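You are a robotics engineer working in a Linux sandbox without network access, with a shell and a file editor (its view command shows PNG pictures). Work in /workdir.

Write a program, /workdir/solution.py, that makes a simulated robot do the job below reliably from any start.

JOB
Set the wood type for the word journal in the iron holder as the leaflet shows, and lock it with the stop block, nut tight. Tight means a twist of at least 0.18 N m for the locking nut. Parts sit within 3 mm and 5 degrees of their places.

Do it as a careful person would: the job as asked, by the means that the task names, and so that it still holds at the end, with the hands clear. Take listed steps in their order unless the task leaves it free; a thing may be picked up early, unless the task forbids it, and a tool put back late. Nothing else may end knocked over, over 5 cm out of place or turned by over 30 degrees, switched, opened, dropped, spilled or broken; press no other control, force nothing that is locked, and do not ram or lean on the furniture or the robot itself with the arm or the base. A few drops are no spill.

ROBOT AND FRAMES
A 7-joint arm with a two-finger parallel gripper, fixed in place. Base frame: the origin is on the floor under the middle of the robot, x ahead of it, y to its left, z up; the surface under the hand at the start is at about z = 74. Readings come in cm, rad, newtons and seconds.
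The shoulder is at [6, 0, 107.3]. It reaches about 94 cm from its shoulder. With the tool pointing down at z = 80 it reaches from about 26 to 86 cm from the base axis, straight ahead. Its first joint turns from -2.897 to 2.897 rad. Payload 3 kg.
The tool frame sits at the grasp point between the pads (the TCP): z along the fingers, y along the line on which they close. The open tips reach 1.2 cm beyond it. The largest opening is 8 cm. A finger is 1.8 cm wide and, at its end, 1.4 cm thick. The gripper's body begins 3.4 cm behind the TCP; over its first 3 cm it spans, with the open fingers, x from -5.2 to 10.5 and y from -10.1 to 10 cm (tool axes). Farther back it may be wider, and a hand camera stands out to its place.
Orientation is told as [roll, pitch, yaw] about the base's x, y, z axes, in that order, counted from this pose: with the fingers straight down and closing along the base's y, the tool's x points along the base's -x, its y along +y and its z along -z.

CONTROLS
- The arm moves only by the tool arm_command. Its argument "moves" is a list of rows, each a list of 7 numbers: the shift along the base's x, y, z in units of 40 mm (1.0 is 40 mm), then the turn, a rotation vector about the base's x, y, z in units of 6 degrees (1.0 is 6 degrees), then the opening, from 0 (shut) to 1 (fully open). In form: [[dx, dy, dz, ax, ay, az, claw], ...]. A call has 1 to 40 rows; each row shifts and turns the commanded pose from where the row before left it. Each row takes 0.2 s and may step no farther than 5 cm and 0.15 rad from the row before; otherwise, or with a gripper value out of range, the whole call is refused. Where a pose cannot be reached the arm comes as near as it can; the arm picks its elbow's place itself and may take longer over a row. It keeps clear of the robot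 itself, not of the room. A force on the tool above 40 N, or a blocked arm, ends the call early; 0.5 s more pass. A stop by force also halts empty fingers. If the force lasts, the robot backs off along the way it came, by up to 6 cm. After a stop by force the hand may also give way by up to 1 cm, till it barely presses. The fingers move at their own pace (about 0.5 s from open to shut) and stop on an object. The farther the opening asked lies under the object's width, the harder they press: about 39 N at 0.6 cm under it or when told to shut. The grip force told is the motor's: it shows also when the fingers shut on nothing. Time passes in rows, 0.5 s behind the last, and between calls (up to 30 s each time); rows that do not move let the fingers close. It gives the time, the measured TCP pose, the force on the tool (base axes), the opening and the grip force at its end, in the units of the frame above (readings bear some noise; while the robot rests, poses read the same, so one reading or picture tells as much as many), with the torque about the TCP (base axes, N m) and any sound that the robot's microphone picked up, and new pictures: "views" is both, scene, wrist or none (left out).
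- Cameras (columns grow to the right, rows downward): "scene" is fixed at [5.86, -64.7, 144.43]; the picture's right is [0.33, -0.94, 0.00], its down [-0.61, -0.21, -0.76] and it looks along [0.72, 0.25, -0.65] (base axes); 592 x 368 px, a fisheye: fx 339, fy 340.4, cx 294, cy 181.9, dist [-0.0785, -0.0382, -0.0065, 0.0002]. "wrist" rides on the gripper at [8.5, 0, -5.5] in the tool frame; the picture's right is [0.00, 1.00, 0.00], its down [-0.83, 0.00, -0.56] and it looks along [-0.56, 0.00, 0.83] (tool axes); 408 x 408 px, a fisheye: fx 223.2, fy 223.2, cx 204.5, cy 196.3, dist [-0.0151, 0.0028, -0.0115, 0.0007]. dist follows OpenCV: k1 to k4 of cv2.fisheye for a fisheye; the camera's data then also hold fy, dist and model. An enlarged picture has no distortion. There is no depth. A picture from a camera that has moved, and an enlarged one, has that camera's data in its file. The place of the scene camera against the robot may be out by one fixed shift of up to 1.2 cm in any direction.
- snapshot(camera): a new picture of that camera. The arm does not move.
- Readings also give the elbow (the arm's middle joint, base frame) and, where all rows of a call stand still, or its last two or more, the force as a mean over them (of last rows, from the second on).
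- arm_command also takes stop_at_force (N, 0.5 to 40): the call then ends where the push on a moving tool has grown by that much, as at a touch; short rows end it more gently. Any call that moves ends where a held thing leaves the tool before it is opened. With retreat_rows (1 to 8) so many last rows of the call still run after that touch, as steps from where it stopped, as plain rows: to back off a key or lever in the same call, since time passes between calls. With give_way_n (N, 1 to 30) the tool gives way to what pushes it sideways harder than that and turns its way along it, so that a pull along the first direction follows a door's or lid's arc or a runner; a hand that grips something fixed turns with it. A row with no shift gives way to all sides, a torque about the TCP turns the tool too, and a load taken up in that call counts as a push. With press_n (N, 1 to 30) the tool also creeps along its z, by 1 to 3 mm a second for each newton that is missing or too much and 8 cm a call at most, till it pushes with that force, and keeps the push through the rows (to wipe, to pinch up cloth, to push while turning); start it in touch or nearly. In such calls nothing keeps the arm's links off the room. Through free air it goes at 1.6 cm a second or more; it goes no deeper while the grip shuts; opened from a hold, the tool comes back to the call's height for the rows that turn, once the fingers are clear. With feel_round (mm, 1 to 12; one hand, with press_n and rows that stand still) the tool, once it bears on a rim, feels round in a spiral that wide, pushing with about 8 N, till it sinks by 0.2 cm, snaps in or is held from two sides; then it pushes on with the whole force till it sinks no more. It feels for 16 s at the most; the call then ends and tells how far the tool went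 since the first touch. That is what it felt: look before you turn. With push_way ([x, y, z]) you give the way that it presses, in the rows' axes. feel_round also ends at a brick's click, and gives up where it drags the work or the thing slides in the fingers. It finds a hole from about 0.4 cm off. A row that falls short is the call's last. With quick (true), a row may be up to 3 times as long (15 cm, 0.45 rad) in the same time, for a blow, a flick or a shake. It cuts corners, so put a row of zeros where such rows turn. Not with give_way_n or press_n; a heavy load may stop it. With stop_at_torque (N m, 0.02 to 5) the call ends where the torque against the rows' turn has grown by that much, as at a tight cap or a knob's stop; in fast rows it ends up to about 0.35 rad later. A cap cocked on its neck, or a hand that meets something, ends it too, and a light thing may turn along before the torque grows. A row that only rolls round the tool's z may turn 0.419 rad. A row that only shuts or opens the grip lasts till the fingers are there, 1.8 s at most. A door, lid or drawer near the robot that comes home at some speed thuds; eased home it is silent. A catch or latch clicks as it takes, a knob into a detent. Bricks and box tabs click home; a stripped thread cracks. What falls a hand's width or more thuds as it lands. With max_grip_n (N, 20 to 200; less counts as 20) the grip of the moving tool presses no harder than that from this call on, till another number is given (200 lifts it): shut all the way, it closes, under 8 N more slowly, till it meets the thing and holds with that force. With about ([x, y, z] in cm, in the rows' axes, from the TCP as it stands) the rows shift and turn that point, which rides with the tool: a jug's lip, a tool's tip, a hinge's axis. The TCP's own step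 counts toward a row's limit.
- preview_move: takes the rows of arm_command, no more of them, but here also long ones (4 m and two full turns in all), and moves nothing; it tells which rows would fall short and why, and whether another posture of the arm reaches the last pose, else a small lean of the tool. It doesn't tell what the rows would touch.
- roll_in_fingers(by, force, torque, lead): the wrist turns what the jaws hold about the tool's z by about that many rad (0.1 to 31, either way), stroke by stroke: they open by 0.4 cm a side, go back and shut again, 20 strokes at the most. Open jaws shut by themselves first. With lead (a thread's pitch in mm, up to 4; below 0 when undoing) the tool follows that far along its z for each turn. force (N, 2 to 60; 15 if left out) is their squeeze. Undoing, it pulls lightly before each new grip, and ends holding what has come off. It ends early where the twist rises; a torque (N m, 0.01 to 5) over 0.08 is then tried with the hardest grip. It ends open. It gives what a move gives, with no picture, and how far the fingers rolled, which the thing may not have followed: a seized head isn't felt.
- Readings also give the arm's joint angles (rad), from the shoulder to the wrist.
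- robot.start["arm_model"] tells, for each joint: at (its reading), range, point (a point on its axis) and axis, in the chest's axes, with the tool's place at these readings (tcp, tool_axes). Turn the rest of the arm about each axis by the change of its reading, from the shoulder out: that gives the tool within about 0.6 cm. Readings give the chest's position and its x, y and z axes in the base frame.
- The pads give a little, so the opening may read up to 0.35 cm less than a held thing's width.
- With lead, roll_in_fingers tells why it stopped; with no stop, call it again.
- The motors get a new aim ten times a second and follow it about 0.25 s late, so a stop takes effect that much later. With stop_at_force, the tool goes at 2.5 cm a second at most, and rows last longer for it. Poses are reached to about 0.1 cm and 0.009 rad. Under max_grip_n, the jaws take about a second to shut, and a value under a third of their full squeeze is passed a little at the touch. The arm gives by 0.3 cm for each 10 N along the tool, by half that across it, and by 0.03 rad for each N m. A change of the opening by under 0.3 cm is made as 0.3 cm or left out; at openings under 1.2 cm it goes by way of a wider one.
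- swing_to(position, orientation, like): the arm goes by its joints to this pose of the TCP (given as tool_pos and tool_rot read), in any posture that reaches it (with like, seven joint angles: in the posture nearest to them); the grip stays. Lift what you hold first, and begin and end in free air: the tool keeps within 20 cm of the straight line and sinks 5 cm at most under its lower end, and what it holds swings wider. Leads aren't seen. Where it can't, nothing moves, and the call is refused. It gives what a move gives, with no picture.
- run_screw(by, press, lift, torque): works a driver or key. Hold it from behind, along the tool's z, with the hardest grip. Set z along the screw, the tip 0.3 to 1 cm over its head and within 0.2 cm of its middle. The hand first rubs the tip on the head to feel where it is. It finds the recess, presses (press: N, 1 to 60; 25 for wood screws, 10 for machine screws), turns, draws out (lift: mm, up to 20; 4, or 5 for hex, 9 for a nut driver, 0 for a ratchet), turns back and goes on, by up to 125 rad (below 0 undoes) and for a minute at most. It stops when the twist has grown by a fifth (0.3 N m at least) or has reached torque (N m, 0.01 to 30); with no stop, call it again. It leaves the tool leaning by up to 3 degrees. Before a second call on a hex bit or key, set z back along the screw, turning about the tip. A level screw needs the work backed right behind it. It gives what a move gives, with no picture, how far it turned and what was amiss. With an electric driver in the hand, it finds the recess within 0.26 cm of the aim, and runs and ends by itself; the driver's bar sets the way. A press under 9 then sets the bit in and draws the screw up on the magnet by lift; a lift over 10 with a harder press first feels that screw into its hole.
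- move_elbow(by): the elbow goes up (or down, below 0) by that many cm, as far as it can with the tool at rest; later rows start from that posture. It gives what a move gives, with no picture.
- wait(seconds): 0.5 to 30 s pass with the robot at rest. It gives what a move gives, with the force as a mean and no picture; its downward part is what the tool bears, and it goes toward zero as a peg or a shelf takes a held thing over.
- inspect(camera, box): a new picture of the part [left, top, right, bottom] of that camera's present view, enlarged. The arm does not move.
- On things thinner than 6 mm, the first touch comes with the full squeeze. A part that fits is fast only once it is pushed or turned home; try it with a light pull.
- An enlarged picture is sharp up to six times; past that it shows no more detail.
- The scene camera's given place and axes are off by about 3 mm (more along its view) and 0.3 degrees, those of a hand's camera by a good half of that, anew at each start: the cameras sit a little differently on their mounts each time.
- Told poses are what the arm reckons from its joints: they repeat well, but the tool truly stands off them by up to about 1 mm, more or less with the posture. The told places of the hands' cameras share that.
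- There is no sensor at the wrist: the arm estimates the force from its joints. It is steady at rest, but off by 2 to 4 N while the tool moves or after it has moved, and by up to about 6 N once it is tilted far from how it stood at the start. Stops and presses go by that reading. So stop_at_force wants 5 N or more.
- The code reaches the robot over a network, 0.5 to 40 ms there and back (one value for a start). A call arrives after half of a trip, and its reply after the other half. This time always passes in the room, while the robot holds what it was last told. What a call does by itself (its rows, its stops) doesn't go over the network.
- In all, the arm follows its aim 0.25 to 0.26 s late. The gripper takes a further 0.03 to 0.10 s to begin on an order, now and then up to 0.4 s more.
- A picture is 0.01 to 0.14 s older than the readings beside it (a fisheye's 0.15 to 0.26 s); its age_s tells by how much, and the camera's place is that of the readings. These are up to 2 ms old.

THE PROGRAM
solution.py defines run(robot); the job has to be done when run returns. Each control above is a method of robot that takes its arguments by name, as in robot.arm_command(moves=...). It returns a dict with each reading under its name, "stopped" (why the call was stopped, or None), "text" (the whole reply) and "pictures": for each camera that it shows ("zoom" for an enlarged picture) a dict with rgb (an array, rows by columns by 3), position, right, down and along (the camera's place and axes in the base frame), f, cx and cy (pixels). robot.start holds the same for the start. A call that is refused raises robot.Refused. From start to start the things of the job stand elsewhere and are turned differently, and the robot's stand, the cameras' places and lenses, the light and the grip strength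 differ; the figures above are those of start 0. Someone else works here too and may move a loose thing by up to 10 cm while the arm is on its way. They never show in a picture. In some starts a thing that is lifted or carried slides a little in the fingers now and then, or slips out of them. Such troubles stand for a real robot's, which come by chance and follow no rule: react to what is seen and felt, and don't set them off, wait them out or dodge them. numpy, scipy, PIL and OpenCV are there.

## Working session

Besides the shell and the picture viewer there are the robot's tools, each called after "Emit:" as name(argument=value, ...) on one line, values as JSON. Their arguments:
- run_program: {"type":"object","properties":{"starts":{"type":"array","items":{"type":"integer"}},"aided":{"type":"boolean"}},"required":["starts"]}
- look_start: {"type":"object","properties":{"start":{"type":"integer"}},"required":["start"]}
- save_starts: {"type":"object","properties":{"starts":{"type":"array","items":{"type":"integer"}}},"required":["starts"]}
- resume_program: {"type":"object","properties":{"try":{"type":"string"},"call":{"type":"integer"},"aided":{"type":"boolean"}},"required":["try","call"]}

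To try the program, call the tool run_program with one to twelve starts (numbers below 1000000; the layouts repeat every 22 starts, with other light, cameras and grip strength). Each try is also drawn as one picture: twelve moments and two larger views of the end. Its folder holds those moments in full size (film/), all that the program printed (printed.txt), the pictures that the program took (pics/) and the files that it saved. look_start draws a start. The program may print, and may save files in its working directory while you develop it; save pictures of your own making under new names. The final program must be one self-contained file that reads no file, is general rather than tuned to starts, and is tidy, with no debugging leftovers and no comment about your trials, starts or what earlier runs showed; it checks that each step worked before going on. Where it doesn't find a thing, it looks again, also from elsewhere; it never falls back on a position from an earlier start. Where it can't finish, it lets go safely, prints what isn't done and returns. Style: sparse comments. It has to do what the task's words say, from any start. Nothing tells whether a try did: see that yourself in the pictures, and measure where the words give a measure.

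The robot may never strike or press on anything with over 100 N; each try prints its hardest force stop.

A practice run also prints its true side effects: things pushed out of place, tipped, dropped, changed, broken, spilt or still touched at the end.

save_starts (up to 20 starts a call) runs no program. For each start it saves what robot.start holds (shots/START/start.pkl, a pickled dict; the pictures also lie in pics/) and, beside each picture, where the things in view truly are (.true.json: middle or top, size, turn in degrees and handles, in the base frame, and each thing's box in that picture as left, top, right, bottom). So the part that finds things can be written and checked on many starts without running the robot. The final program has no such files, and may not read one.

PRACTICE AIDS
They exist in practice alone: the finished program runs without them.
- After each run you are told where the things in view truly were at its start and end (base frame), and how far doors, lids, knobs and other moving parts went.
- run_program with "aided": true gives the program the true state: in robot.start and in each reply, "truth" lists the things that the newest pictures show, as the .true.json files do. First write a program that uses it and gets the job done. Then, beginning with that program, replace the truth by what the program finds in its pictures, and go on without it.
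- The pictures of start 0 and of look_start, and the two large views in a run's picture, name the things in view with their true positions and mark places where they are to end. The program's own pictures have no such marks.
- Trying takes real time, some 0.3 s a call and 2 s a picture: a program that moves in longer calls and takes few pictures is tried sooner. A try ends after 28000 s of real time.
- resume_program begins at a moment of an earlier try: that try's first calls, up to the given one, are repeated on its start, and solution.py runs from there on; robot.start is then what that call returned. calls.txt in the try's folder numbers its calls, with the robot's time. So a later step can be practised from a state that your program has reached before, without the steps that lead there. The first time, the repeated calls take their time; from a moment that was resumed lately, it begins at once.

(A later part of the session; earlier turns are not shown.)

```bash
cd /workdir && cat src/55_survey* src/60_arm*
```

```text
# ---------------------------------------------------------------- finding the board, the holder and the leaflet

WARM = 0.11


class Plan:
    """A picture redrawn as from straight above, on the level of a point; scale is in pixels to the cm."""

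    def __init__(self, view, middle, half, scale):
        self.corner, self.scale, self.eye = middle - [half, half, 0], scale, view.camera.p
        rows, columns = np.indices((int(2 * half * scale),) * 2) / scale
        self.points = self.corner + np.dstack([columns, rows, 0 * rows])
        self.pixels = view.project(self.points)
        self.seen = view.inside(self.pixels) & (sample(view.hidden, self.pixels, cv2.INTER_NEAREST) == 0)
        self.seen &= unit(self.points - self.eye) @ view.camera.R[:, 2] > 0.45
        self.rgb = view.sample(self.pixels)

    def behind(self, boxes, margin=0.0):
        """Where the boxes stand or hide the level."""
        image = np.zeros(self.seen.shape, np.uint8)
        for solid in boxes:
            way = Box(solid.pose, solid.half + margin).surface(1e3) - self.eye
            on_level = self.eye + way * (self.corner[2] - self.eye[2]) / np.minimum(way[:, 2:], -2.0)
            cv2.fillConvexPoly(image, cv2.convexHull(((on_level - self.corner)[:, :2] * self.scale).astype(np.int32)), 1)
        return image > 0

    def opened(self, mask, diameter):
        return cv2.morphologyEx(mask.astype(np.uint8), cv2.MORPH_OPEN, disc(diameter * self.scale), borderValue=0) > 0

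    def grown(self, mask, by):
        return cv2.dilate(mask.astype(np.uint8), disc(2 * by * self.scale)) > 0

    def depth(self, mask):
        """How far inside the mask each point lies."""
        return cv2.distanceTransform(mask.astype(np.uint8), cv2.DIST_L2, 5) / self.scale

    def patches(self, mask, least):
        """The connected patches of at least so many cm2, the largest first."""
        count, labels, stats, _ = cv2.connectedComponentsWithStats(mask.astype(np.uint8))
        areas = stats[:, cv2.CC_STAT_AREA] / self.scale ** 2
        return [labels == i for i in sorted(range(1, count), key=lambda i: -areas[i]) if areas[i] >= least]

    def outline(self, mask):
        """The least rectangle round a patch, as a flat box with its x along the longer side."""
        middle, size, angle = cv2.minAreaRect(self.points[mask][:, :2].astype(np.float32))
        yaw = (angle + 90 * (size[0] < size[1])) * DEG
        return Box(Pose((*middle, self.corner[2]), turn(Z * yaw)), (max(size) / 2, min(size) / 2, 0))


def blue_patches(view):
    plan = Plan(view, (TABLE + BOARD_HEIGHT) * Z, 110, 3)
    blue = (warmth(plan.rgb) < -0.07) & (brightness(plan.rgb) > 25) & plan.seen
    return [plan.outline(patch) for patch in plan.patches(plan.opened(blue, 1), 15)]


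def table_gain(view, board):
    """The factors that make the table beside the board grey."""
    plan = Plan(view, board.p - BOARD_HEIGHT * Z, 40, 2)
    off = Box(board, [*BOARD_HALF, 2]).distance(plan.points)
    beside = plan.seen & (off > 2) & (off < 9) & (board.local(plan.points)[..., 1] < 0)
    colours = plan.rgb[beside]
    colour = np.median(colours[brightness(colours) >= np.median(brightness(colours))], axis=0)
    return colour.mean() / colour


def fit_board(views, board):
    def moved(x):
        return board.moved((*x[:2], 0), Z * x[2])

    x, _ = fit_edges(views, lambda x, v: BOARD.edges(moved(x), v), lambda x, v: (moved(x), v.camera),
                     np.zeros(3), (1, 1, 0.02), (1.0, 0.6, 0.4))
    return moved(x)


def rough_holder(view, board):
    """The holder's frame, from its red end and the rails that run from it; None if they don't show."""
    plan = Plan(view, board.p + RAIL_TOP * Z, 35, 6)
    on_board = Box(board, [*BOARD_HALF, 5]).distance(plan.points) < 0
    brass = cv2.GaussianBlur(ramp(yellowness(plan.rgb), 0.05, 0.25), (0, 0), 1.5)
    rails = np.array([[x, y, 0] for x in np.arange(-22, -1.5, 0.5) for y in (-2, 2)])
    best = (0.2, None)
    for patch in plan.patches((redness(plan.rgb) - 0.5 * np.abs(yellowness(plan.rgb)) > 0.13) & on_board & plan.seen, 1.5):
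        end = plan.points[patch].mean(0) - RAIL_TOP * Z
        for yaw in np.arange(360) * DEG:
            pose = Pose(end, turn(Z * yaw))
            merit = sample(brass, (pose(rails) - plan.corner)[:, :2] * plan.scale).mean()
            if merit > best[0]:
                best = merit, pose @ Pose(-(RED_FACE + 0.5) * X)
    return best[1]


def leaflet_boxes(views, board):
    """The standing leaflet, from the marks on it that two pictures share; none if there are too few."""
    sift = cv2.SIFT_create(contrastThreshold=0.02)
    marks = [sift.detectAndCompute(cv2.cvtColor(v.rgb, cv2.COLOR_RGB2GRAY), (v.hidden == 0).astype(np.uint8))
             for v in views]
    if min(len(spots) for spots, _ in marks) < 20:
        return []
    pairs = cv2.BFMatcher(crossCheck=True).match(marks[0][1], marks[1][1])
    a = views[0].rays([marks[0][0][m.queryIdx].pt for m in pairs])
    b = views[1].rays([marks[1][0][m.trainIdx].pt for m in pairs])
    base, normal = views[1].camera.p - views[0].camera.p, np.cross(a, b)
    points = views[0].camera.p + a * ((np.cross(base, b) * normal).sum(1) / (normal ** 2 + 1e-9).sum(1))[:, None]
    points = board.local(points[np.abs(unit(normal) @ base) < 0.4])
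    points = points[(points[:, 2] > 2.5) & (points[:, 1] > BOARD_HALF[1]) & (np.linalg.norm(points, axis=1) < 60)]
    if len(points) < 20:
        return []
    terms = np.column_stack([np.ones(len(points)), points[:, 0], points[:, 2]])
    triples = np.random.default_rng(0).integers(len(points), size=(300, 3))
    planes = [np.linalg.lstsq(terms[t], points[t, 1], rcond=None)[0] for t in triples]
    plane = max(planes, key=lambda p: np.count_nonzero(np.abs(terms @ p - points[:, 1]) < 0.3))
    for _ in range(2):
        on = np.abs(terms @ plane - points[:, 1]) < 0.4
        plane = np.linalg.lstsq(terms[on], points[on, 1], rcond=None)[0]
    if np.count_nonzero(on) < 20:
        return []
    foot = Pose((0, plane[0] - BOARD_HEIGHT * plane[2], -BOARD_HEIGHT),
                turn(Z * np.arctan(plane[1])) @ turn(-X * np.arctan(plane[2])))
    left, right = np.percentile(foot.local(points[on])[:, 0], [1, 99])
    unmarked = LEAFLET_SIZE[0] - (right - left)
    spare = max(unmarked / 2 + 1.2, unmarked - 4, 1.0)
    return [box(left - spare, right + spare, -0.25, 14, 0, LEAFLET_SIZE[1]).at(board @ foot)]


class Mounds:
    """The heaps of cloth beside the board, taken to rise evenly from their outlines."""

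    def __init__(self, view, board, leaflet):
        self.plan = plan = Plan(view, board.p - BOARD_HEIGHT * Z, 75, 2)
        near = Box(board, [*BOARD_HALF, 2]).distance(plan.points) < 30
        cloth = plan.opened((warmth(plan.rgb) > WARM) & plan.seen & near & ~plan.behind(leaflet, 1), 6)
        self.depth = plan.depth(cloth) - np.minimum(plan.depth(~cloth), 50)

    def distance(self, points):
        depth = sample(self.depth, (np.atleast_2d(points) - self.plan.corner)[:, :2] * self.plan.scale)
        return 0.6 * (points[..., 2] - TABLE - np.minimum(1.3 * depth.reshape(points.shape[:-1]), 11.5))


def peaks(plan, values, least, apart):
    """The points at which the values are highest."""
    values, found = values.copy(), []
    while values.max() > least:
        found.append(plan.points.reshape(-1, 3)[values.argmax()])
        values[np.linalg.norm(plan.points - found[-1], axis=-1) < apart] = 0
    return found


# ---------------------------------------------------------------- the arm

DOWN = np.diag([-1.0, 1.0, -1.0])
SHOULDER = np.array([6.0, 0.0, 107.3])
OPEN, TIP = 8.0, 1.2


class Trouble(Exception):
    """A step went wrong and may be tried again."""


def attitude(yaw, lean=0.0):
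    """The tool turned by yaw and leaning about its closing line; a lean over 0 raises the camera."""
    return turn(Z * yaw) @ turn(Y * lean) @ DOWN


def tip_between(a, b):
    return unit(np.cross(a, b)) * angle_between(a, b)


def tip_and_roll(tool):
    """The tool's tip from straight down, and its roll from the arm's own heading, within the wrist's range."""
    tip = tip_between(-Z, tool.R[:, 2])
    yaw = heading(turn(-tip) @ -tool.R[:, 0])
    return tip, wrap(yaw - heading(tool.p - SHOULDER) - np.pi / 4) + np.pi / 4


def spare_reach(tool):
    """How far the arm is from being stretched out; below 0 it can't take that pose."""
    if not -112 * DEG < tip_and_roll(tool)[1] < 202 * DEG:
        return -1.0
    x, y, z = tool.local(SHOULDER)
    return 71.6 - np.hypot(np.hypot(x, y) - 8.8, z + 20.7)


def polyline(points, count):
    """So many points, evenly spaced, along the line through the given ones; the first is left out."""
    points = np.array(points)
    along = np.r_[0, np.cumsum(np.linalg.norm(np.diff(points, axis=0), axis=1) + 1e-6)]
    return np.column_stack([np.interp(np.linspace(0, along[-1], count + 1)[1:], along, c) for c in points.T])


def length(points):
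    return np.linalg.norm(np.diff(points, axis=0), axis=1).sum()


def glide(start, goal, step=4.5, via=()):
    """Poses from start to goal, a row apart, that keep the wrist within its range."""
    (tip0, roll0), (tip1, roll1) = tip_and_roll(start), tip_and_roll(goal)
    yaw0, yaw1 = roll0 + heading(start.p - SHOULDER), roll1 + heading(goal.p - SHOULDER)
    turning = np.hypot(yaw1 - yaw0, np.linalg.norm(tip1 - tip0))
    way = [start.p, *via, goal.p]
    count = int(max(length(way) / step, turning / 0.11)) + 1
    return [Pose(p, turn(tip0 + s * (tip1 - tip0)) @ attitude(yaw0 + s * (yaw1 - yaw0)))
            for p, s in zip(polyline(way, count), np.arange(1, count + 1) / count)]


class Arm:
    def __init__(self, robot):
        self.robot, self.reading = robot, robot.start
        self.lens = View(robot.start['pictures']['wrist'])
        self.mount, self.gain = Pose(), 1.0
        self.opening = OPEN

    @property
    def tool(self):
        return Pose(self.reading['tool_pos'], Rotation.from_euler('xyz', self.reading['tool_rot']).as_matrix() @ DOWN)

    @property
    def width(self):
        return self.reading['gripper_width']

    def rows(self, path):
        return [[*((b.p - a.p) / 4).tolist(), *(turn_vector(b.R @ a.R.T) / (6 * DEG)).tolist(), self.opening / OPEN]
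                for a, b in zip([self.tool] + path, path)]

    def can_follow(self, path):
        sparse = path[::-1][::len(path) // 40 + 1][::-1]
        return 'would fall short' not in self.robot.preview_move(moves=self.rows(sparse))

    def follow(self, path, still=2, **options):
        """Returns whether the arm went all the way."""
        rows = self.rows(path) + [[0.0] * 6 + [self.opening / OPEN]] * still
        for first in range(0, len(rows), 40):
            self.reading = self.robot.arm_command(moves=rows[first:first + 40], **options)
            if self.reading['stopped']:
                return False
        return True

    def move(self, goal, step=4.5, still=1, **options):
        return self.follow(glide(self.tool, goal, step), still, **options)

    def shift(self, by, step=4.5, **options):
        return self.move(self.tool.moved(by), step, **options)

    def settle(self, goal, within=0.04):
        """Joint friction leaves the tool a little short of a pose; this makes up for it."""
        for _ in range(4):
            if np.linalg.norm(goal.p - self.tool.p) < within and np.abs(turn_vector(goal.R @ self.tool.R.T)).max() < 0.01:
                break
            self.move(goal)
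            self.check()

    def check(self):
        if self.reading['stopped']:
            raise Trouble(self.reading['stopped'])

    def grip(self, opening):
        self.opening = float(np.clip(opening, 0, OPEN))
        self.follow([])

    def snapshot(self):
        return View(self.robot.snapshot(camera='wrist')['pictures']['wrist'], self.mount, self.gain)

    def zoom(self, point, size, covers=()):
        """An enlarged picture of so many cm round a point."""
        camera = self.tool @ CAMERA
        middle = self.lens.project(point, camera)
        if np.linalg.norm(middle - self.lens.centre) > 190:
            raise Trouble('the camera does not face the place')
        half = np.clip(self.lens.f[0] * np.arctan2(size / 2, np.linalg.norm(point - camera.p)), 20, 150)
        frame = np.clip([middle - half, middle + half], 0, self.lens.shape[::-1]).astype(int)
        picture = self.robot.inspect(camera='wrist', box=frame.ravel().tolist())['pictures']['zoom']
        return View(picture, self.mount, self.gain, [*hand_covers(self.tool, self.width), *covers])
```

```bash
cd /workdir && cat src/62_bench* src/64_plans*
```

```text
# ---------------------------------------------------------------- what stands where, and room for the hand

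FINGER_POINTS = np.vstack([box(-0.9, 0.9, 0, 1.45, -0.7, TIP).surface(0.45),
                           box(-1.1, 1.1, 0.5, 2.7, -3.4, -1.2).surface(0.8)])
BODY_POINTS = np.vstack([box(-2.0, 2.0, -10.1, 10.1, -5.5, -3.4).surface(1.1),
                         box(-3.2, 3.2, -10.4, 10.4, -14, -6).surface(2.5),
                         box(-5.2, -2.8, -1.7, 1.7, -8.2, -4.3).surface(1.2),
                         box(-1.3, 1.3, -1.3, 1.3, -2.7, 0).at(CAMERA).surface(1.0),
                         box(-6, 6, -6, 6, -28, -13).surface(4.0)])


def finger_points(opening):
    return np.vstack([(FINGER_POINTS + opening / 2 * Y) * [1, side, 1] for side in (1, -1)])


def gap(points, boxes):
    middle = points.mean(0)
    spread = np.linalg.norm(points - middle, axis=1).max()
    return min((b.distance(points).min() for b in boxes if b.distance(middle) < spread + 3), default=3.0)


class Bench:
    """The loose parts are told in the base frame, the seated ones in the holder's."""

    def __init__(self):
        self.holder, self.board = Pose(), Pose()
        self.leaflet, self.cloths = [], []
        self.loose, self.seated = [], {}

    def slab(self):
        return Box(self.board.moved(-Z * BOARD_HEIGHT), [*BOARD_HALF, BOARD_HEIGHT])

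    def row(self):
        return [part.at(self.holder) for part in self.seated.values()]

    def fittings(self):
        return [b.at(self.holder) for b in HOLDER_BOXES] + [part.box for part in self.row()]

    def level(self, point):
        """The height of what a part lies on at that point."""
        tops = [b.pose.p[2] + b.half[2] for b in [self.slab(), HOLDER_BOXES[0].at(self.holder)] + [p.box for p in self.row()]
                if (np.abs(b.pose.local(point)[:2]) < b.half[:2] + 0.3).all()]
        return max(tops, default=TABLE)

    def things(self, without=None):
        return self.fittings() + [p.box for p in self.loose if p is not without]

    def solids(self, without=None):
        return [box(-200, 200, -200, 200, 0, TABLE), self.slab()] + self.leaflet + self.things(without)

    def is_free(self, tool, opening, load=None):
        """Whether the hand, and the points of what it carries, are well clear of everything."""
        hand = [finger_points(opening), BODY_POINTS] + ([] if load is None else [load])
        return gap(tool(np.vstack(hand)), self.solids() + self.cloths) > 0.6

    def lane(self, start, goal):
        """Points by way of which a carried part passes over as few things as it can."""
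        things, (a, b) = self.things(), self.holder.local([start, goal])

        def cost(via):
            way = [start, *via, goal]
            below = polyline(way, 40) * [1, 1, 0] + (self.board.p[2] + 0.5) * Z
            return length(way) * (1 + 6 * np.mean(np.min([t.distance(below) for t in things], 0) < 2.5))

        return min([[]] + [list(self.holder([[a[0], y, max(a[2], b[2])], [b[0], y, max(a[2], b[2])]]))
                           for y in (-13, -10, -7, 7, 10)], key=cost)

    def route(self, start, goal, opening, load=None):
        """A way between two poses: level if it is free, else higher and farther from the leaflet."""
        via = [] if load is None else self.lane(start.p, goal.p)
        for back, lift in ((0, 0), (0, 3), (5, 1), (5, 6), (10, 4), (10, 10), (16, 14)):
            detour = lift * Z - back * self.holder.R[:, 1]
            a, b = start.moved(detour), goal.moved(detour)
            path = glide(a, b, via=[p + detour for p in via])
            if lift:
                path = glide(start, a) + path + glide(b, goal)
            if all(self.is_free(pose, opening, load) for pose in path[:-1]):
                break
        return path


# ---------------------------------------------------------------- choosing views, grasps and places to set down

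HOVER = 6.5
TIP_OVER_FOOT = {'nut': 0.5}
J_OFFSET = 0.4


def viewpoints(bench, now, point, toward, distance):
    """Tool poses from which the camera sees the point from about that direction, the best first."""
    options = []
    for roll, lean, off_axis in itertools.product(np.arange(-100, 201, 20) * DEG, (-0.5, -0.25, 0, 0.25, 0.5, 0.75),
                                                  (0, 0.2)):
        R = attitude(heading(point - SHOULDER) + roll, lean)
        sight = R @ turn(Y * off_axis) @ CAMERA.R[:, 2]
        tool = Pose(point - distance * sight - R @ CAMERA.p, R)
        cost = angle_between(-sight, toward) + 0.3 * abs(lean) - 0.3 * off_axis
        options.append((cost + 0.08 * abs(roll - tip_and_roll(now)[1]), tool))
    for _, tool in sorted(options, key=lambda option: option[0]):
        if (spare_reach(tool) > 1.5 and bench.is_free(tool.moved(-2 * Z), OPEN) and bench.is_free(tool, OPEN)
                and not any(b.hides(point + Z, tool(CAMERA.p)) for b in bench.leaflet)):
            yield tool


class Grasp:
    def __init__(self, tool, opening, cost):
        self.tool, self.opening, self.cost = tool, opening, cost


def span(part, tool):
    """How wide the part is between the jaws."""
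    return np.ptp(part.pose(part.kind.shape.corners) @ tool.R[:, 1])


def rate_grasp(bench, solids, part, tool):
    """The grasp at that pose with its cost, or None where the hand has no room or the arm no reach."""
    reach = spare_reach(tool)
    if reach < 0 or spare_reach(tool.moved(HOVER * Z)) < 0:
        return None
    body = gap(tool(BODY_POINTS), solids + [part.box])
    if body < 0.4:
        return None
    for play in (1.6, 1.1, 0.7):
        opening = span(part, tool) + play
        if gap(tool(finger_points(opening)), solids) > 0.12:
            cloth = gap(tool(BODY_POINTS), bench.cloths)
            cost = (1.6 - play) + max(1.5 - body, 0) + 0.4 * max(2 - reach, 0) + 1.5 * max(0.5 - cloth, 0)
            return Grasp(tool, opening, cost)
    return None


def seating_tool(bench, kind, in_hand):
    """The tool's pose that puts a part so held in its seat, taking the turn of it that suits the arm best."""
    place = bench.holder @ seat(kind.name)
    spins = np.array([0, np.pi] if kind.two_way else [0])
    if kind.name == 'nut':
        spins = spins + np.pi - heading(in_hand.R[0])
    tools = [place @ Pose(R=turn(Z * spin)) @ in_hand.inverse() for spin in spins]
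    return min(tools, key=lambda tool: abs(tip_and_roll(tool)[1] - np.pi / 3))


def square_grasps(bench, part):
    """Grasps from straight over the face, across the channel, with which the part can be seated; the best first."""
    kind, solids, grasps = part.kind, bench.solids(part), []
    if part.tilt > 40 * DEG:
        return []
    spins = np.arange(24) * np.pi / 12 if kind.name == 'nut' else (0, np.pi)
    height = TIP_OVER_FOOT.get(kind.name, RAIL_TOP - BED + 0.18) + TIP - kind.half[2]
    for spin in spins:
        hold = Pose((-J_OFFSET * (kind.name == 'J'), 0, height), attitude(spin))
        grasp = rate_grasp(bench, solids, part, part.pose @ hold)
        if (grasp and spare_reach(seating_tool(bench, kind, hold.inverse())) > 0
                and gap(grasp.tool(BODY_POINTS), bench.cloths) > -0.3):
            grasp.cost += 0.1 * abs(tip_and_roll(grasp.tool)[1] - np.pi / 3) + abs(grasp.tool.R[2, 1])
            grasp.cost += 0.3 * (not kind.two_way and spin == 0)
            grasps.append(grasp)
    return sorted(grasps, key=lambda grasp: grasp.cost)


def closing_lines(part):
    """Directions in which the jaws may close on a part, each with its cost."""
    R, around = part.pose.R, [turn(Z * a) @ X for a in np.arange(24) * np.pi / 12]
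    if part.kind.name == 'nut':
        level = unit(np.cross(Z, R[:, 2] + 1e-6 * X))
        lines = [unit(v - (v @ R[:, 2]) * R[:, 2]) for v in around] if abs(R[2, 2]) > 0.5 else [R[:, 2], -R[:, 2]]
        lines += [level, -level]
    else:
        lines = [*R.T, *-R.T]
    square = [(v, abs(v[2])) for v in lines if abs(v[2]) < 0.55]
    return square + [(v, 1.2 + 2 * min(angle_between(v, w) for w in lines)) for v in around
                     if min(angle_between(v, w) for w in lines) > 8 * DEG]


def release_lean(kind, in_hand):
    """The lean at which to set a part so held down as upright as it gets: (cost, lean, height of the TCP)."""
    options = []
    for lean in np.arange(-32, 49, 4) * DEG:
        R = attitude(0, lean)
        touch = kind.depth(R @ in_hand.R) - (R @ in_hand.p)[2]
        height = max(touch, 0.15 - (FINGER_POINTS @ R[2]).min(), 0.5 - (BODY_POINTS @ R[2]).min())
        cost = 2.5 * kind.tilt(R @ in_hand.R) + 4 * kind.wobble(R @ in_hand.R) + 1.5 * (height - touch)
        options.append((cost + 0.3 * abs(lean), lean, height))
    return min(options)


def shifting_grasps(bench, part):
    """Grasps of any sort, to stand a part up or bring it into the open; the best first."""
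    solids, grasps = bench.solids(part), []
    middle = part.pose(0.25 * Z)
    top = part.pose(part.kind.shape.corners)[:, 2].max()
    for (line, line_cost), lean in itertools.product(closing_lines(part), np.arange(-32, 49, 8) * DEG):
        ahead = turn(line * lean) @ unit(line[2] * line - Z)
        R = np.column_stack([np.cross(line, ahead), line, ahead])
        low = (finger_points(3.0) @ R[2]).min()
        for bite in np.arange(min(top - TABLE - 0.2, 1.9), 0.35, -0.2):
            tool = Pose(middle - 0.3 * ahead, R)
            tool.p[2] = top - bite - low
            grasp = rate_grasp(bench, solids, part, tool)
            if grasp:
                grasp.cost += release_lean(part.kind, tool.inverse() @ part.pose)[0] + line_cost + 0.3 * abs(lean)
                grasp.cost += 1.2 * max(1.5 - bite, 0) + 8 * max(0.8 - bite, 0)
                grasps.append(grasp)
                break
    return sorted(grasps, key=lambda grasp: grasp.cost)


def releases(bench, held, now, opening):
    """Tool poses that set the held part down on a free spot of the board, the best first."""
    in_hand, solids, options = held.pose, bench.things() + bench.leaflet + bench.cloths, []
    _, lean, height = release_lean(held.kind, in_hand)
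    for x, y in itertools.product(np.arange(-28, 29, 2.0), np.arange(-8.5, 9, 2.125)):
        spot = bench.board((x, y, 0))
        room = min(b.distance(spot + Z) for b in solids)
        if room < 3:
            continue
        for roll in np.arange(-90, 181, 15) * DEG:
            R = attitude(heading(spot - SHOULDER) + roll, lean)
            tool = Pose(spot - R @ in_hand.p * [1, 1, 0] + height * Z, R)
            across = R @ in_hand.R[:, 1] if held.kind.name != 'nut' else bench.holder.R[:, 1]
            outward = tool.R[:, 2] @ unit((spot - SHOULDER) * [1, 1, 0])
            cost = 0.4 * max(6.5 - room, 0) + 0.02 * np.linalg.norm(spot - now.p) + 1.5 * max(outward - 0.3, 0)
            cost += 0.08 * max(np.linalg.norm((spot - SHOULDER)[:2]) - 58, 0) + 0.1 * abs(roll - np.pi / 4)
            options.append((cost + 0.5 * (1 - abs(across @ bench.holder.R[:, 1])), tool))
    for _, tool in sorted(options, key=lambda option: option[0]):
        hand = np.vstack([finger_points(opening), BODY_POINTS])
        if spare_reach(tool) > 2 and gap(tool(hand), solids) > 0.8:
            yield tool
```

```bash
cd /workdir && cat src/70_search*
```

```text
# ---------------------------------------------------------------- looking

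class Missing(Exception):
    """Something was sought everywhere in vain."""


class Looker:
    def __init__(self, robot):
        self.arm, self.bench = Arm(robot), Bench()
        self.held = None
        self.blanks = []

    def way_to(self, goal):
        load = self.held.box.surface(1.0) if self.held else None
        return self.bench.route(self.arm.tool, goal, self.arm.width, load)

    def travel(self, goal):
        self.go(self.way_to(goal))

    def go(self, path):
        self.arm.follow(path)
        self.arm.check()
        if np.linalg.norm(self.arm.tool.p - path[-1].p) > 1.0:
            raise Trouble('the arm fell short of its goal')

    def face(self, point, toward, distance):
        """Turns the camera on a point from about that direction; returns whether there is room and reach for it."""
        for tool in itertools.islice(viewpoints(self.bench, self.arm.tool, point, unit(toward), distance), 12):
            path = self.way_to(tool)
            if self.arm.can_follow(path):
                self.go(path)
                return True
        return False

    def slants(self):
        """Directions to look from: above, the robot's side, and the two ends of the board."""
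        x, y, _ = self.bench.board.R.T
        return [Z - 0.1 * y, unit(Z - 0.8 * y), unit(Z + 0.7 * x - 0.2 * y), unit(Z - 0.7 * x - 0.2 * y)]

    def prepare(self):
        arm, bench = self.arm, self.bench
        overview = self.find_board()
        bench.leaflet = [box(-60, 60, BOARD_HALF[1] + 2, 60, -1, LEAFLET_SIZE[1]).at(bench.board)]
        self.find_holder()
        views = self.find_leaflet()
        self.calibrate()
        for view in views:
            view.camera = view.told @ arm.mount
        bench.leaflet = leaflet_boxes(views, bench.board) or bench.leaflet
        bench.cloths = [Mounds(View(overview, arm.mount, arm.gain), bench.board, bench.leaflet)]
        bench.board = fit_board(self.survey((-33, -11, 11, 33), (-11, 9), self.slants()[0]), bench.board)

    def find_board(self):
        arm, sweep = self.arm, itertools.cycle((0, 0.8, 1.5, -0.8, -1.5))
        patches = blue_patches(View(arm.reading['pictures']['wrist']))
        for _ in range(12):
            middle = patches[0].pose.p if patches else SHOULDER + 60 * turn(Z * next(sweep)) @ X
            bearing = heading(middle - SHOULDER)
            radius = np.clip(np.linalg.norm((middle - SHOULDER)[:2]) - 14, 35, 55)
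            self.go(glide(arm.tool, Pose(SHOULDER + turn(Z * bearing) @ (radius, 0, 5), attitude(bearing, 0.1))))
            picture = arm.robot.snapshot(camera='wrist')['pictures']['wrist']
            patches = blue_patches(View(picture))
            if patches and np.abs(patches[0].half[:2] - BOARD_HALF).max() < 1.3:
                board = patches[0].pose
                self.bench.board = board @ Pose(R=turn(Z * np.pi * (board.R[:, 1] @ (board.p - SHOULDER) < 0)))
                arm.gain = table_gain(View(picture), self.bench.board)
                return picture
        raise Missing('the board')

    def find_holder(self):
        """Returns whether the holder stands elsewhere than was known."""
        arm, bench = self.arm, self.bench
        known = bench.holder
        for toward in self.slants():
            if not self.face(bench.board.p, toward, 34):
                continue
            rough = rough_holder(arm.zoom(bench.board.p, 60), bench.board)
            for guess in [known, rough] if known.p.any() else [rough]:
                bench.holder = guess or known
                if guess and self.fit_holder([arm.zoom(guess.p, 30)], (0.9, 0.6, 0.4, 0.25, 0.2), (1, 1, 0.05)):
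                    if np.abs(bench.holder(HOLDER.corners) - known(HOLDER.corners)).max() > 0.3:
                        return True
                    bench.holder = known
                    return False
        raise Missing('the holder')

    def fit_holder(self, views, reaches, spread, mount_spread=(1e-5, 1e-5), least=0.3):
        """Corrects the holder's place (x, y, yaw) and the camera's mount; returns whether they fit the pictures."""
        bench, holder, mount = self.bench, self.bench.holder, self.arm.mount
        boxes = [p.box for p in bench.row() + bench.loose + ([self.held.at(self.arm.tool)] if self.held else [])]

        def place(x, view):
            return holder.moved(holder.R[:, :2] @ x[:2], Z * x[2]), view.told @ mount @ Pose(x[3:6], turn(x[6:]))

        def edges(x, view):
            pose, view.camera = place(x, view)
            return HOLDER.edges(pose, view, boxes)

        x, (sorts, support) = fit_edges(views, edges, place, np.zeros(9), [*spread, *np.repeat(mount_spread, 3)], reaches)
        telling = (sorts == BRASS) | (sorts == RED)
        fit = support[telling].sum() / (np.count_nonzero(telling) + 10)
        trace('holder', fit, x[:2], x[2] / DEG, *([x[3:6], x[6:] / DEG] if len(views) > 1 else []))
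        if fit > least:
            bench.holder, self.arm.mount = place(x, views[0])[0], mount @ Pose(x[3:6], turn(x[6:]))
        return fit > least

    def calibrate(self):
        """Looks at the holder from several sides, to place both it and the camera exactly."""
        holder, views = self.bench.holder, []
        for x, roll, lean in ((9, 0, 0.4), (9, 1.57, 0), (-8, 1.57, 0), (-8, 0, 0.4), (-8, -1.1, 0)):
            point, R = holder((x, 0, 2)), attitude(heading(holder.R[:, 1]) + roll, lean)
            tool = Pose(point - R @ CAMERA(19 * Z), R)
            if spare_reach(tool) > 0 and self.bench.is_free(tool, OPEN):
                self.travel(tool)
                views.append(self.arm.zoom(point, 11))
        for widest in (1.2, 1.8, 0.6):
            if self.fit_holder(views, np.geomspace(widest, 0.08, 12), (1, 1, 0.05), (0.25, 0.004), least=0.42):
                return
        raise Trouble('the holder could not be measured')

    def find_leaflet(self):
        """Returns its pictures. Where it isn't found, all the room behind the board stays out of bounds."""
        bench = self.bench
        for middle, lean in ((0, -0.4), (10, -0.3), (-10, -0.3)):
            R, views = attitude(heading(bench.board.R[:, 1]), lean), []
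            for x in (middle + 8, middle - 8):
                point = bench.board((x, 20, 9))
                self.travel(Pose(point - R @ CAMERA(42 * Z), R))
                views.append(self.arm.zoom(point, 46))
            found = leaflet_boxes(views, bench.board)
            if found:
                trace('leaflet', bench.holder.local(found[0].pose(np.array([[-1, -1, -1], [1, -1, -1], [0, -1, 1]]) * found[0].half)))
                bench.leaflet = found
                break
        return views

    def survey(self, xs, ys, toward):
        views = []
        for i, x in enumerate(xs):
            for y in ys[::1 - i % 2 * 2]:
                point = self.bench.board((x, y, 0))
                if self.face(point, toward, 33):
                    views.append(self.scan(point, 15.6))
        return views

    def scan(self, middle, radius):
        """Brings what is known of the loose things round a point up to date; returns the picture."""
        bench = self.bench
        view = self.arm.zoom(middle, 2 * radius + 5)
        plan = Plan(view, middle * [1, 1, 0] + (bench.board.p[2] + 0.8) * Z, radius + 5, 10)
        warm = (warmth(plan.rgb) > WARM) & plan.seen
        holes = dark_spots(plan.rgb, plan.scale) * ~plan.grown(~plan.seen, 1)
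        for part in bench.loose[:]:
            core = plan.behind([part.box], -0.4)
            if np.linalg.norm((part.pose.p - middle)[:2]) < radius and core.any() and plan.seen[core].all():
                if holes[core].max() < 0.08 if part.kind.name == 'stop' else warm[core].mean() < 0.5:
                    trace('gone', part.kind.name)
                    bench.loose.remove(part)
        unknown = np.linalg.norm((plan.points - middle)[..., :2], axis=-1) < radius
        unknown &= ~plan.behind(bench.leaflet + bench.things()[1:], 0.25) & ~plan.grown(plan.opened(warm, 6.5), 0.8)
        spots = peaks(plan, plan.depth(warm & unknown), 0.5, 2.3)
        if not any(p.kind.name == 'stop' for p in bench.loose + bench.row()):
            spots += peaks(plan, holes * unknown, 0.2, 2.3)[:3]
        for point in spots:
            if all(p.box.distance(point) > 0.3 for p in bench.loose) and all(length([point, b]) > 1 for b in self.blanks):
                part = self.identify([self.picture(point)], point, bench.level(point))
                if part:
                    bench.loose.append(part)
                else:
                    self.blanks.append(point)
        return view

    def picture(self, point):
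        """A picture of that place, with the known things round it left out."""
        bench = self.bench
        near = [(p.kind.shape, p.pose) for p in bench.loose + bench.row() if length([p.pose.p, point]) < 10]
        return self.arm.zoom(point, 9, near + [(RAILS, bench.holder)])

    def identify(self, views, point, ground):
        """The part that the pictures show at that point, if any; a block on its side is one not seen elsewhere."""
        bench = self.bench
        kinds = [k for k in KINDS.values() if k.name not in bench.seated]
        readings = recognise(views, point, ground, kinds)
        if readings and readings[0].hides_letter:
            unseen = [k for k in kinds if k in TYPES and all(p.kind is not k or p.hides_letter for p in bench.loose)]
            if readings[0].kind not in unseen:
                readings = recognise(views, point, ground, unseen) or readings
        trace('saw', len(views), bench.holder.local(point), *([readings[0].kind.name, readings[0].score, readings[0].tilt / DEG, readings[0].pose.p] if readings else []))
        return readings[0] if readings and readings[0].score > 0.5 else None

    def laid_flat(self, part, views, slack):
        """The part fitted as lying flat on what is under it, or None if it is too far from that."""
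        kind, R = part.kind, part.pose.R
        if kind.name == 'nut' and abs(R[2, 2]) < 0.5:
            R = turn(tip_between(R[:, 2], R[:, 2] * [1, 1, 0])) @ R
        else:
            up = np.abs(R[2]).argmax()
            R = turn(tip_between(R[:, up] * np.sign(R[2, up]), Z)) @ R
        rise = self.bench.level(part.pose.p) + kind.depth(R) - part.pose.p[2]
        if kind.wobble(part.pose.R) > 6 * DEG or abs(rise) > slack:
            return None
        sight = part.pose.p - views[-1].camera.p
        flat = refine(kind, Pose(part.pose.p + sight * rise / sight[2], R), views, COARSE[1:] + FINE, FLAT, self.bench.fittings())
        flat.score = part.score
        return flat if flat.support > part.support - 0.08 else None

    def examine(self, part):
        """Looks closely where a part was seen; returns what lies there now."""
        arm, bench, point = self.arm, self.bench, part.pose.p
        slant = part.pose.R[:, 2] * (0.8 if part.hides_letter else 0.0)
        if not any(self.face(point, Z + slant, distance) for distance in (20, 27, 34)):
            raise Trouble('there is no place to look at it from')
        bench.loose.remove(part)
        views = [self.picture(point)]
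        found = self.identify(views, point, max(bench.level(point), point[2] - part.kind.depth(part.pose.R) - 0.5))
        if found:
            plain = found.kind in TYPES and found.score > 0.72 and not found.hides_letter
            plain = plain and gap(found.box.surface(2), bench.fittings()) > 0.5
            found = plain and self.laid_flat(found, views, 0.7) or self.look_again(found, views)
        if found:
            found.views = views
            bench.loose.append(found)
            trace('examined', found.kind.name, found.score, found.support, found.tilt / DEG, found.pose.p)
        self.scan(point, 9)
        return found

    def look_again(self, part, views):
        """Adds a picture from another side, which tells how far away the part lies and how it leans."""
        point = part.pose.p
        sight = unit(views[0].camera.p - point)
        other = max(self.slants()[1:], key=lambda toward: angle_between(toward, sight) + 0.3 * (toward @ unit(SHOULDER - point)))
        if not self.face(point, other, 20):
            return part
        views.append(self.picture(point))
        part = max((refine(part.kind, part.pose.moved(d * sight), views) for d in np.arange(-1.5, 2.1, 0.5)),
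                   key=lambda p: p.support)
        part = self.identify(views, part.pose.p, part.pose.p[2] - part.kind.depth(part.pose.R))
        return part and (self.laid_flat(part, views, 0.3) or part)

    def searches(self, last):
        """Looks about ever more widely, pausing each time with how doubtful a reading must be to get a closer look."""
        yield 0.0
        if last is not None and self.face(last, self.slants()[0], 33):
            self.scan(last, 15.6)
        yield 0.0
        yield 0.6
        for toward in self.slants():
            self.blanks = []
            self.survey((-33, -11, 11, 33), (-11, 9), toward)
            yield 0.6
            self.survey((-50, -33, -11, 11, 33, 50), (-30,), toward)
            self.survey((50, -50), (-8, 14), toward)
            yield 1.0

    def locate(self, name):
        bench = self.bench

        def certainty(part):
            twins = sum(p.kind is part.kind for p in bench.loose) > 1
            return -1 - part.score if part.kind.name == name else part.score - 0.4 * (part.hides_letter or twins)

        last = next((p.pose.p for p in bench.loose if p.kind.name == name), None)
        for doubt in self.searches(last):
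            examined = []
            for _ in range(15):
                part = min((p for p in bench.loose if p not in examined), key=certainty, default=None)
                if part is None or certainty(part) > doubt:
                    break
                examined.append(self.examine(part))
                if examined[-1] and examined[-1].kind.name == name:
                    return examined[-1]
        raise Missing(TITLES[name])
```

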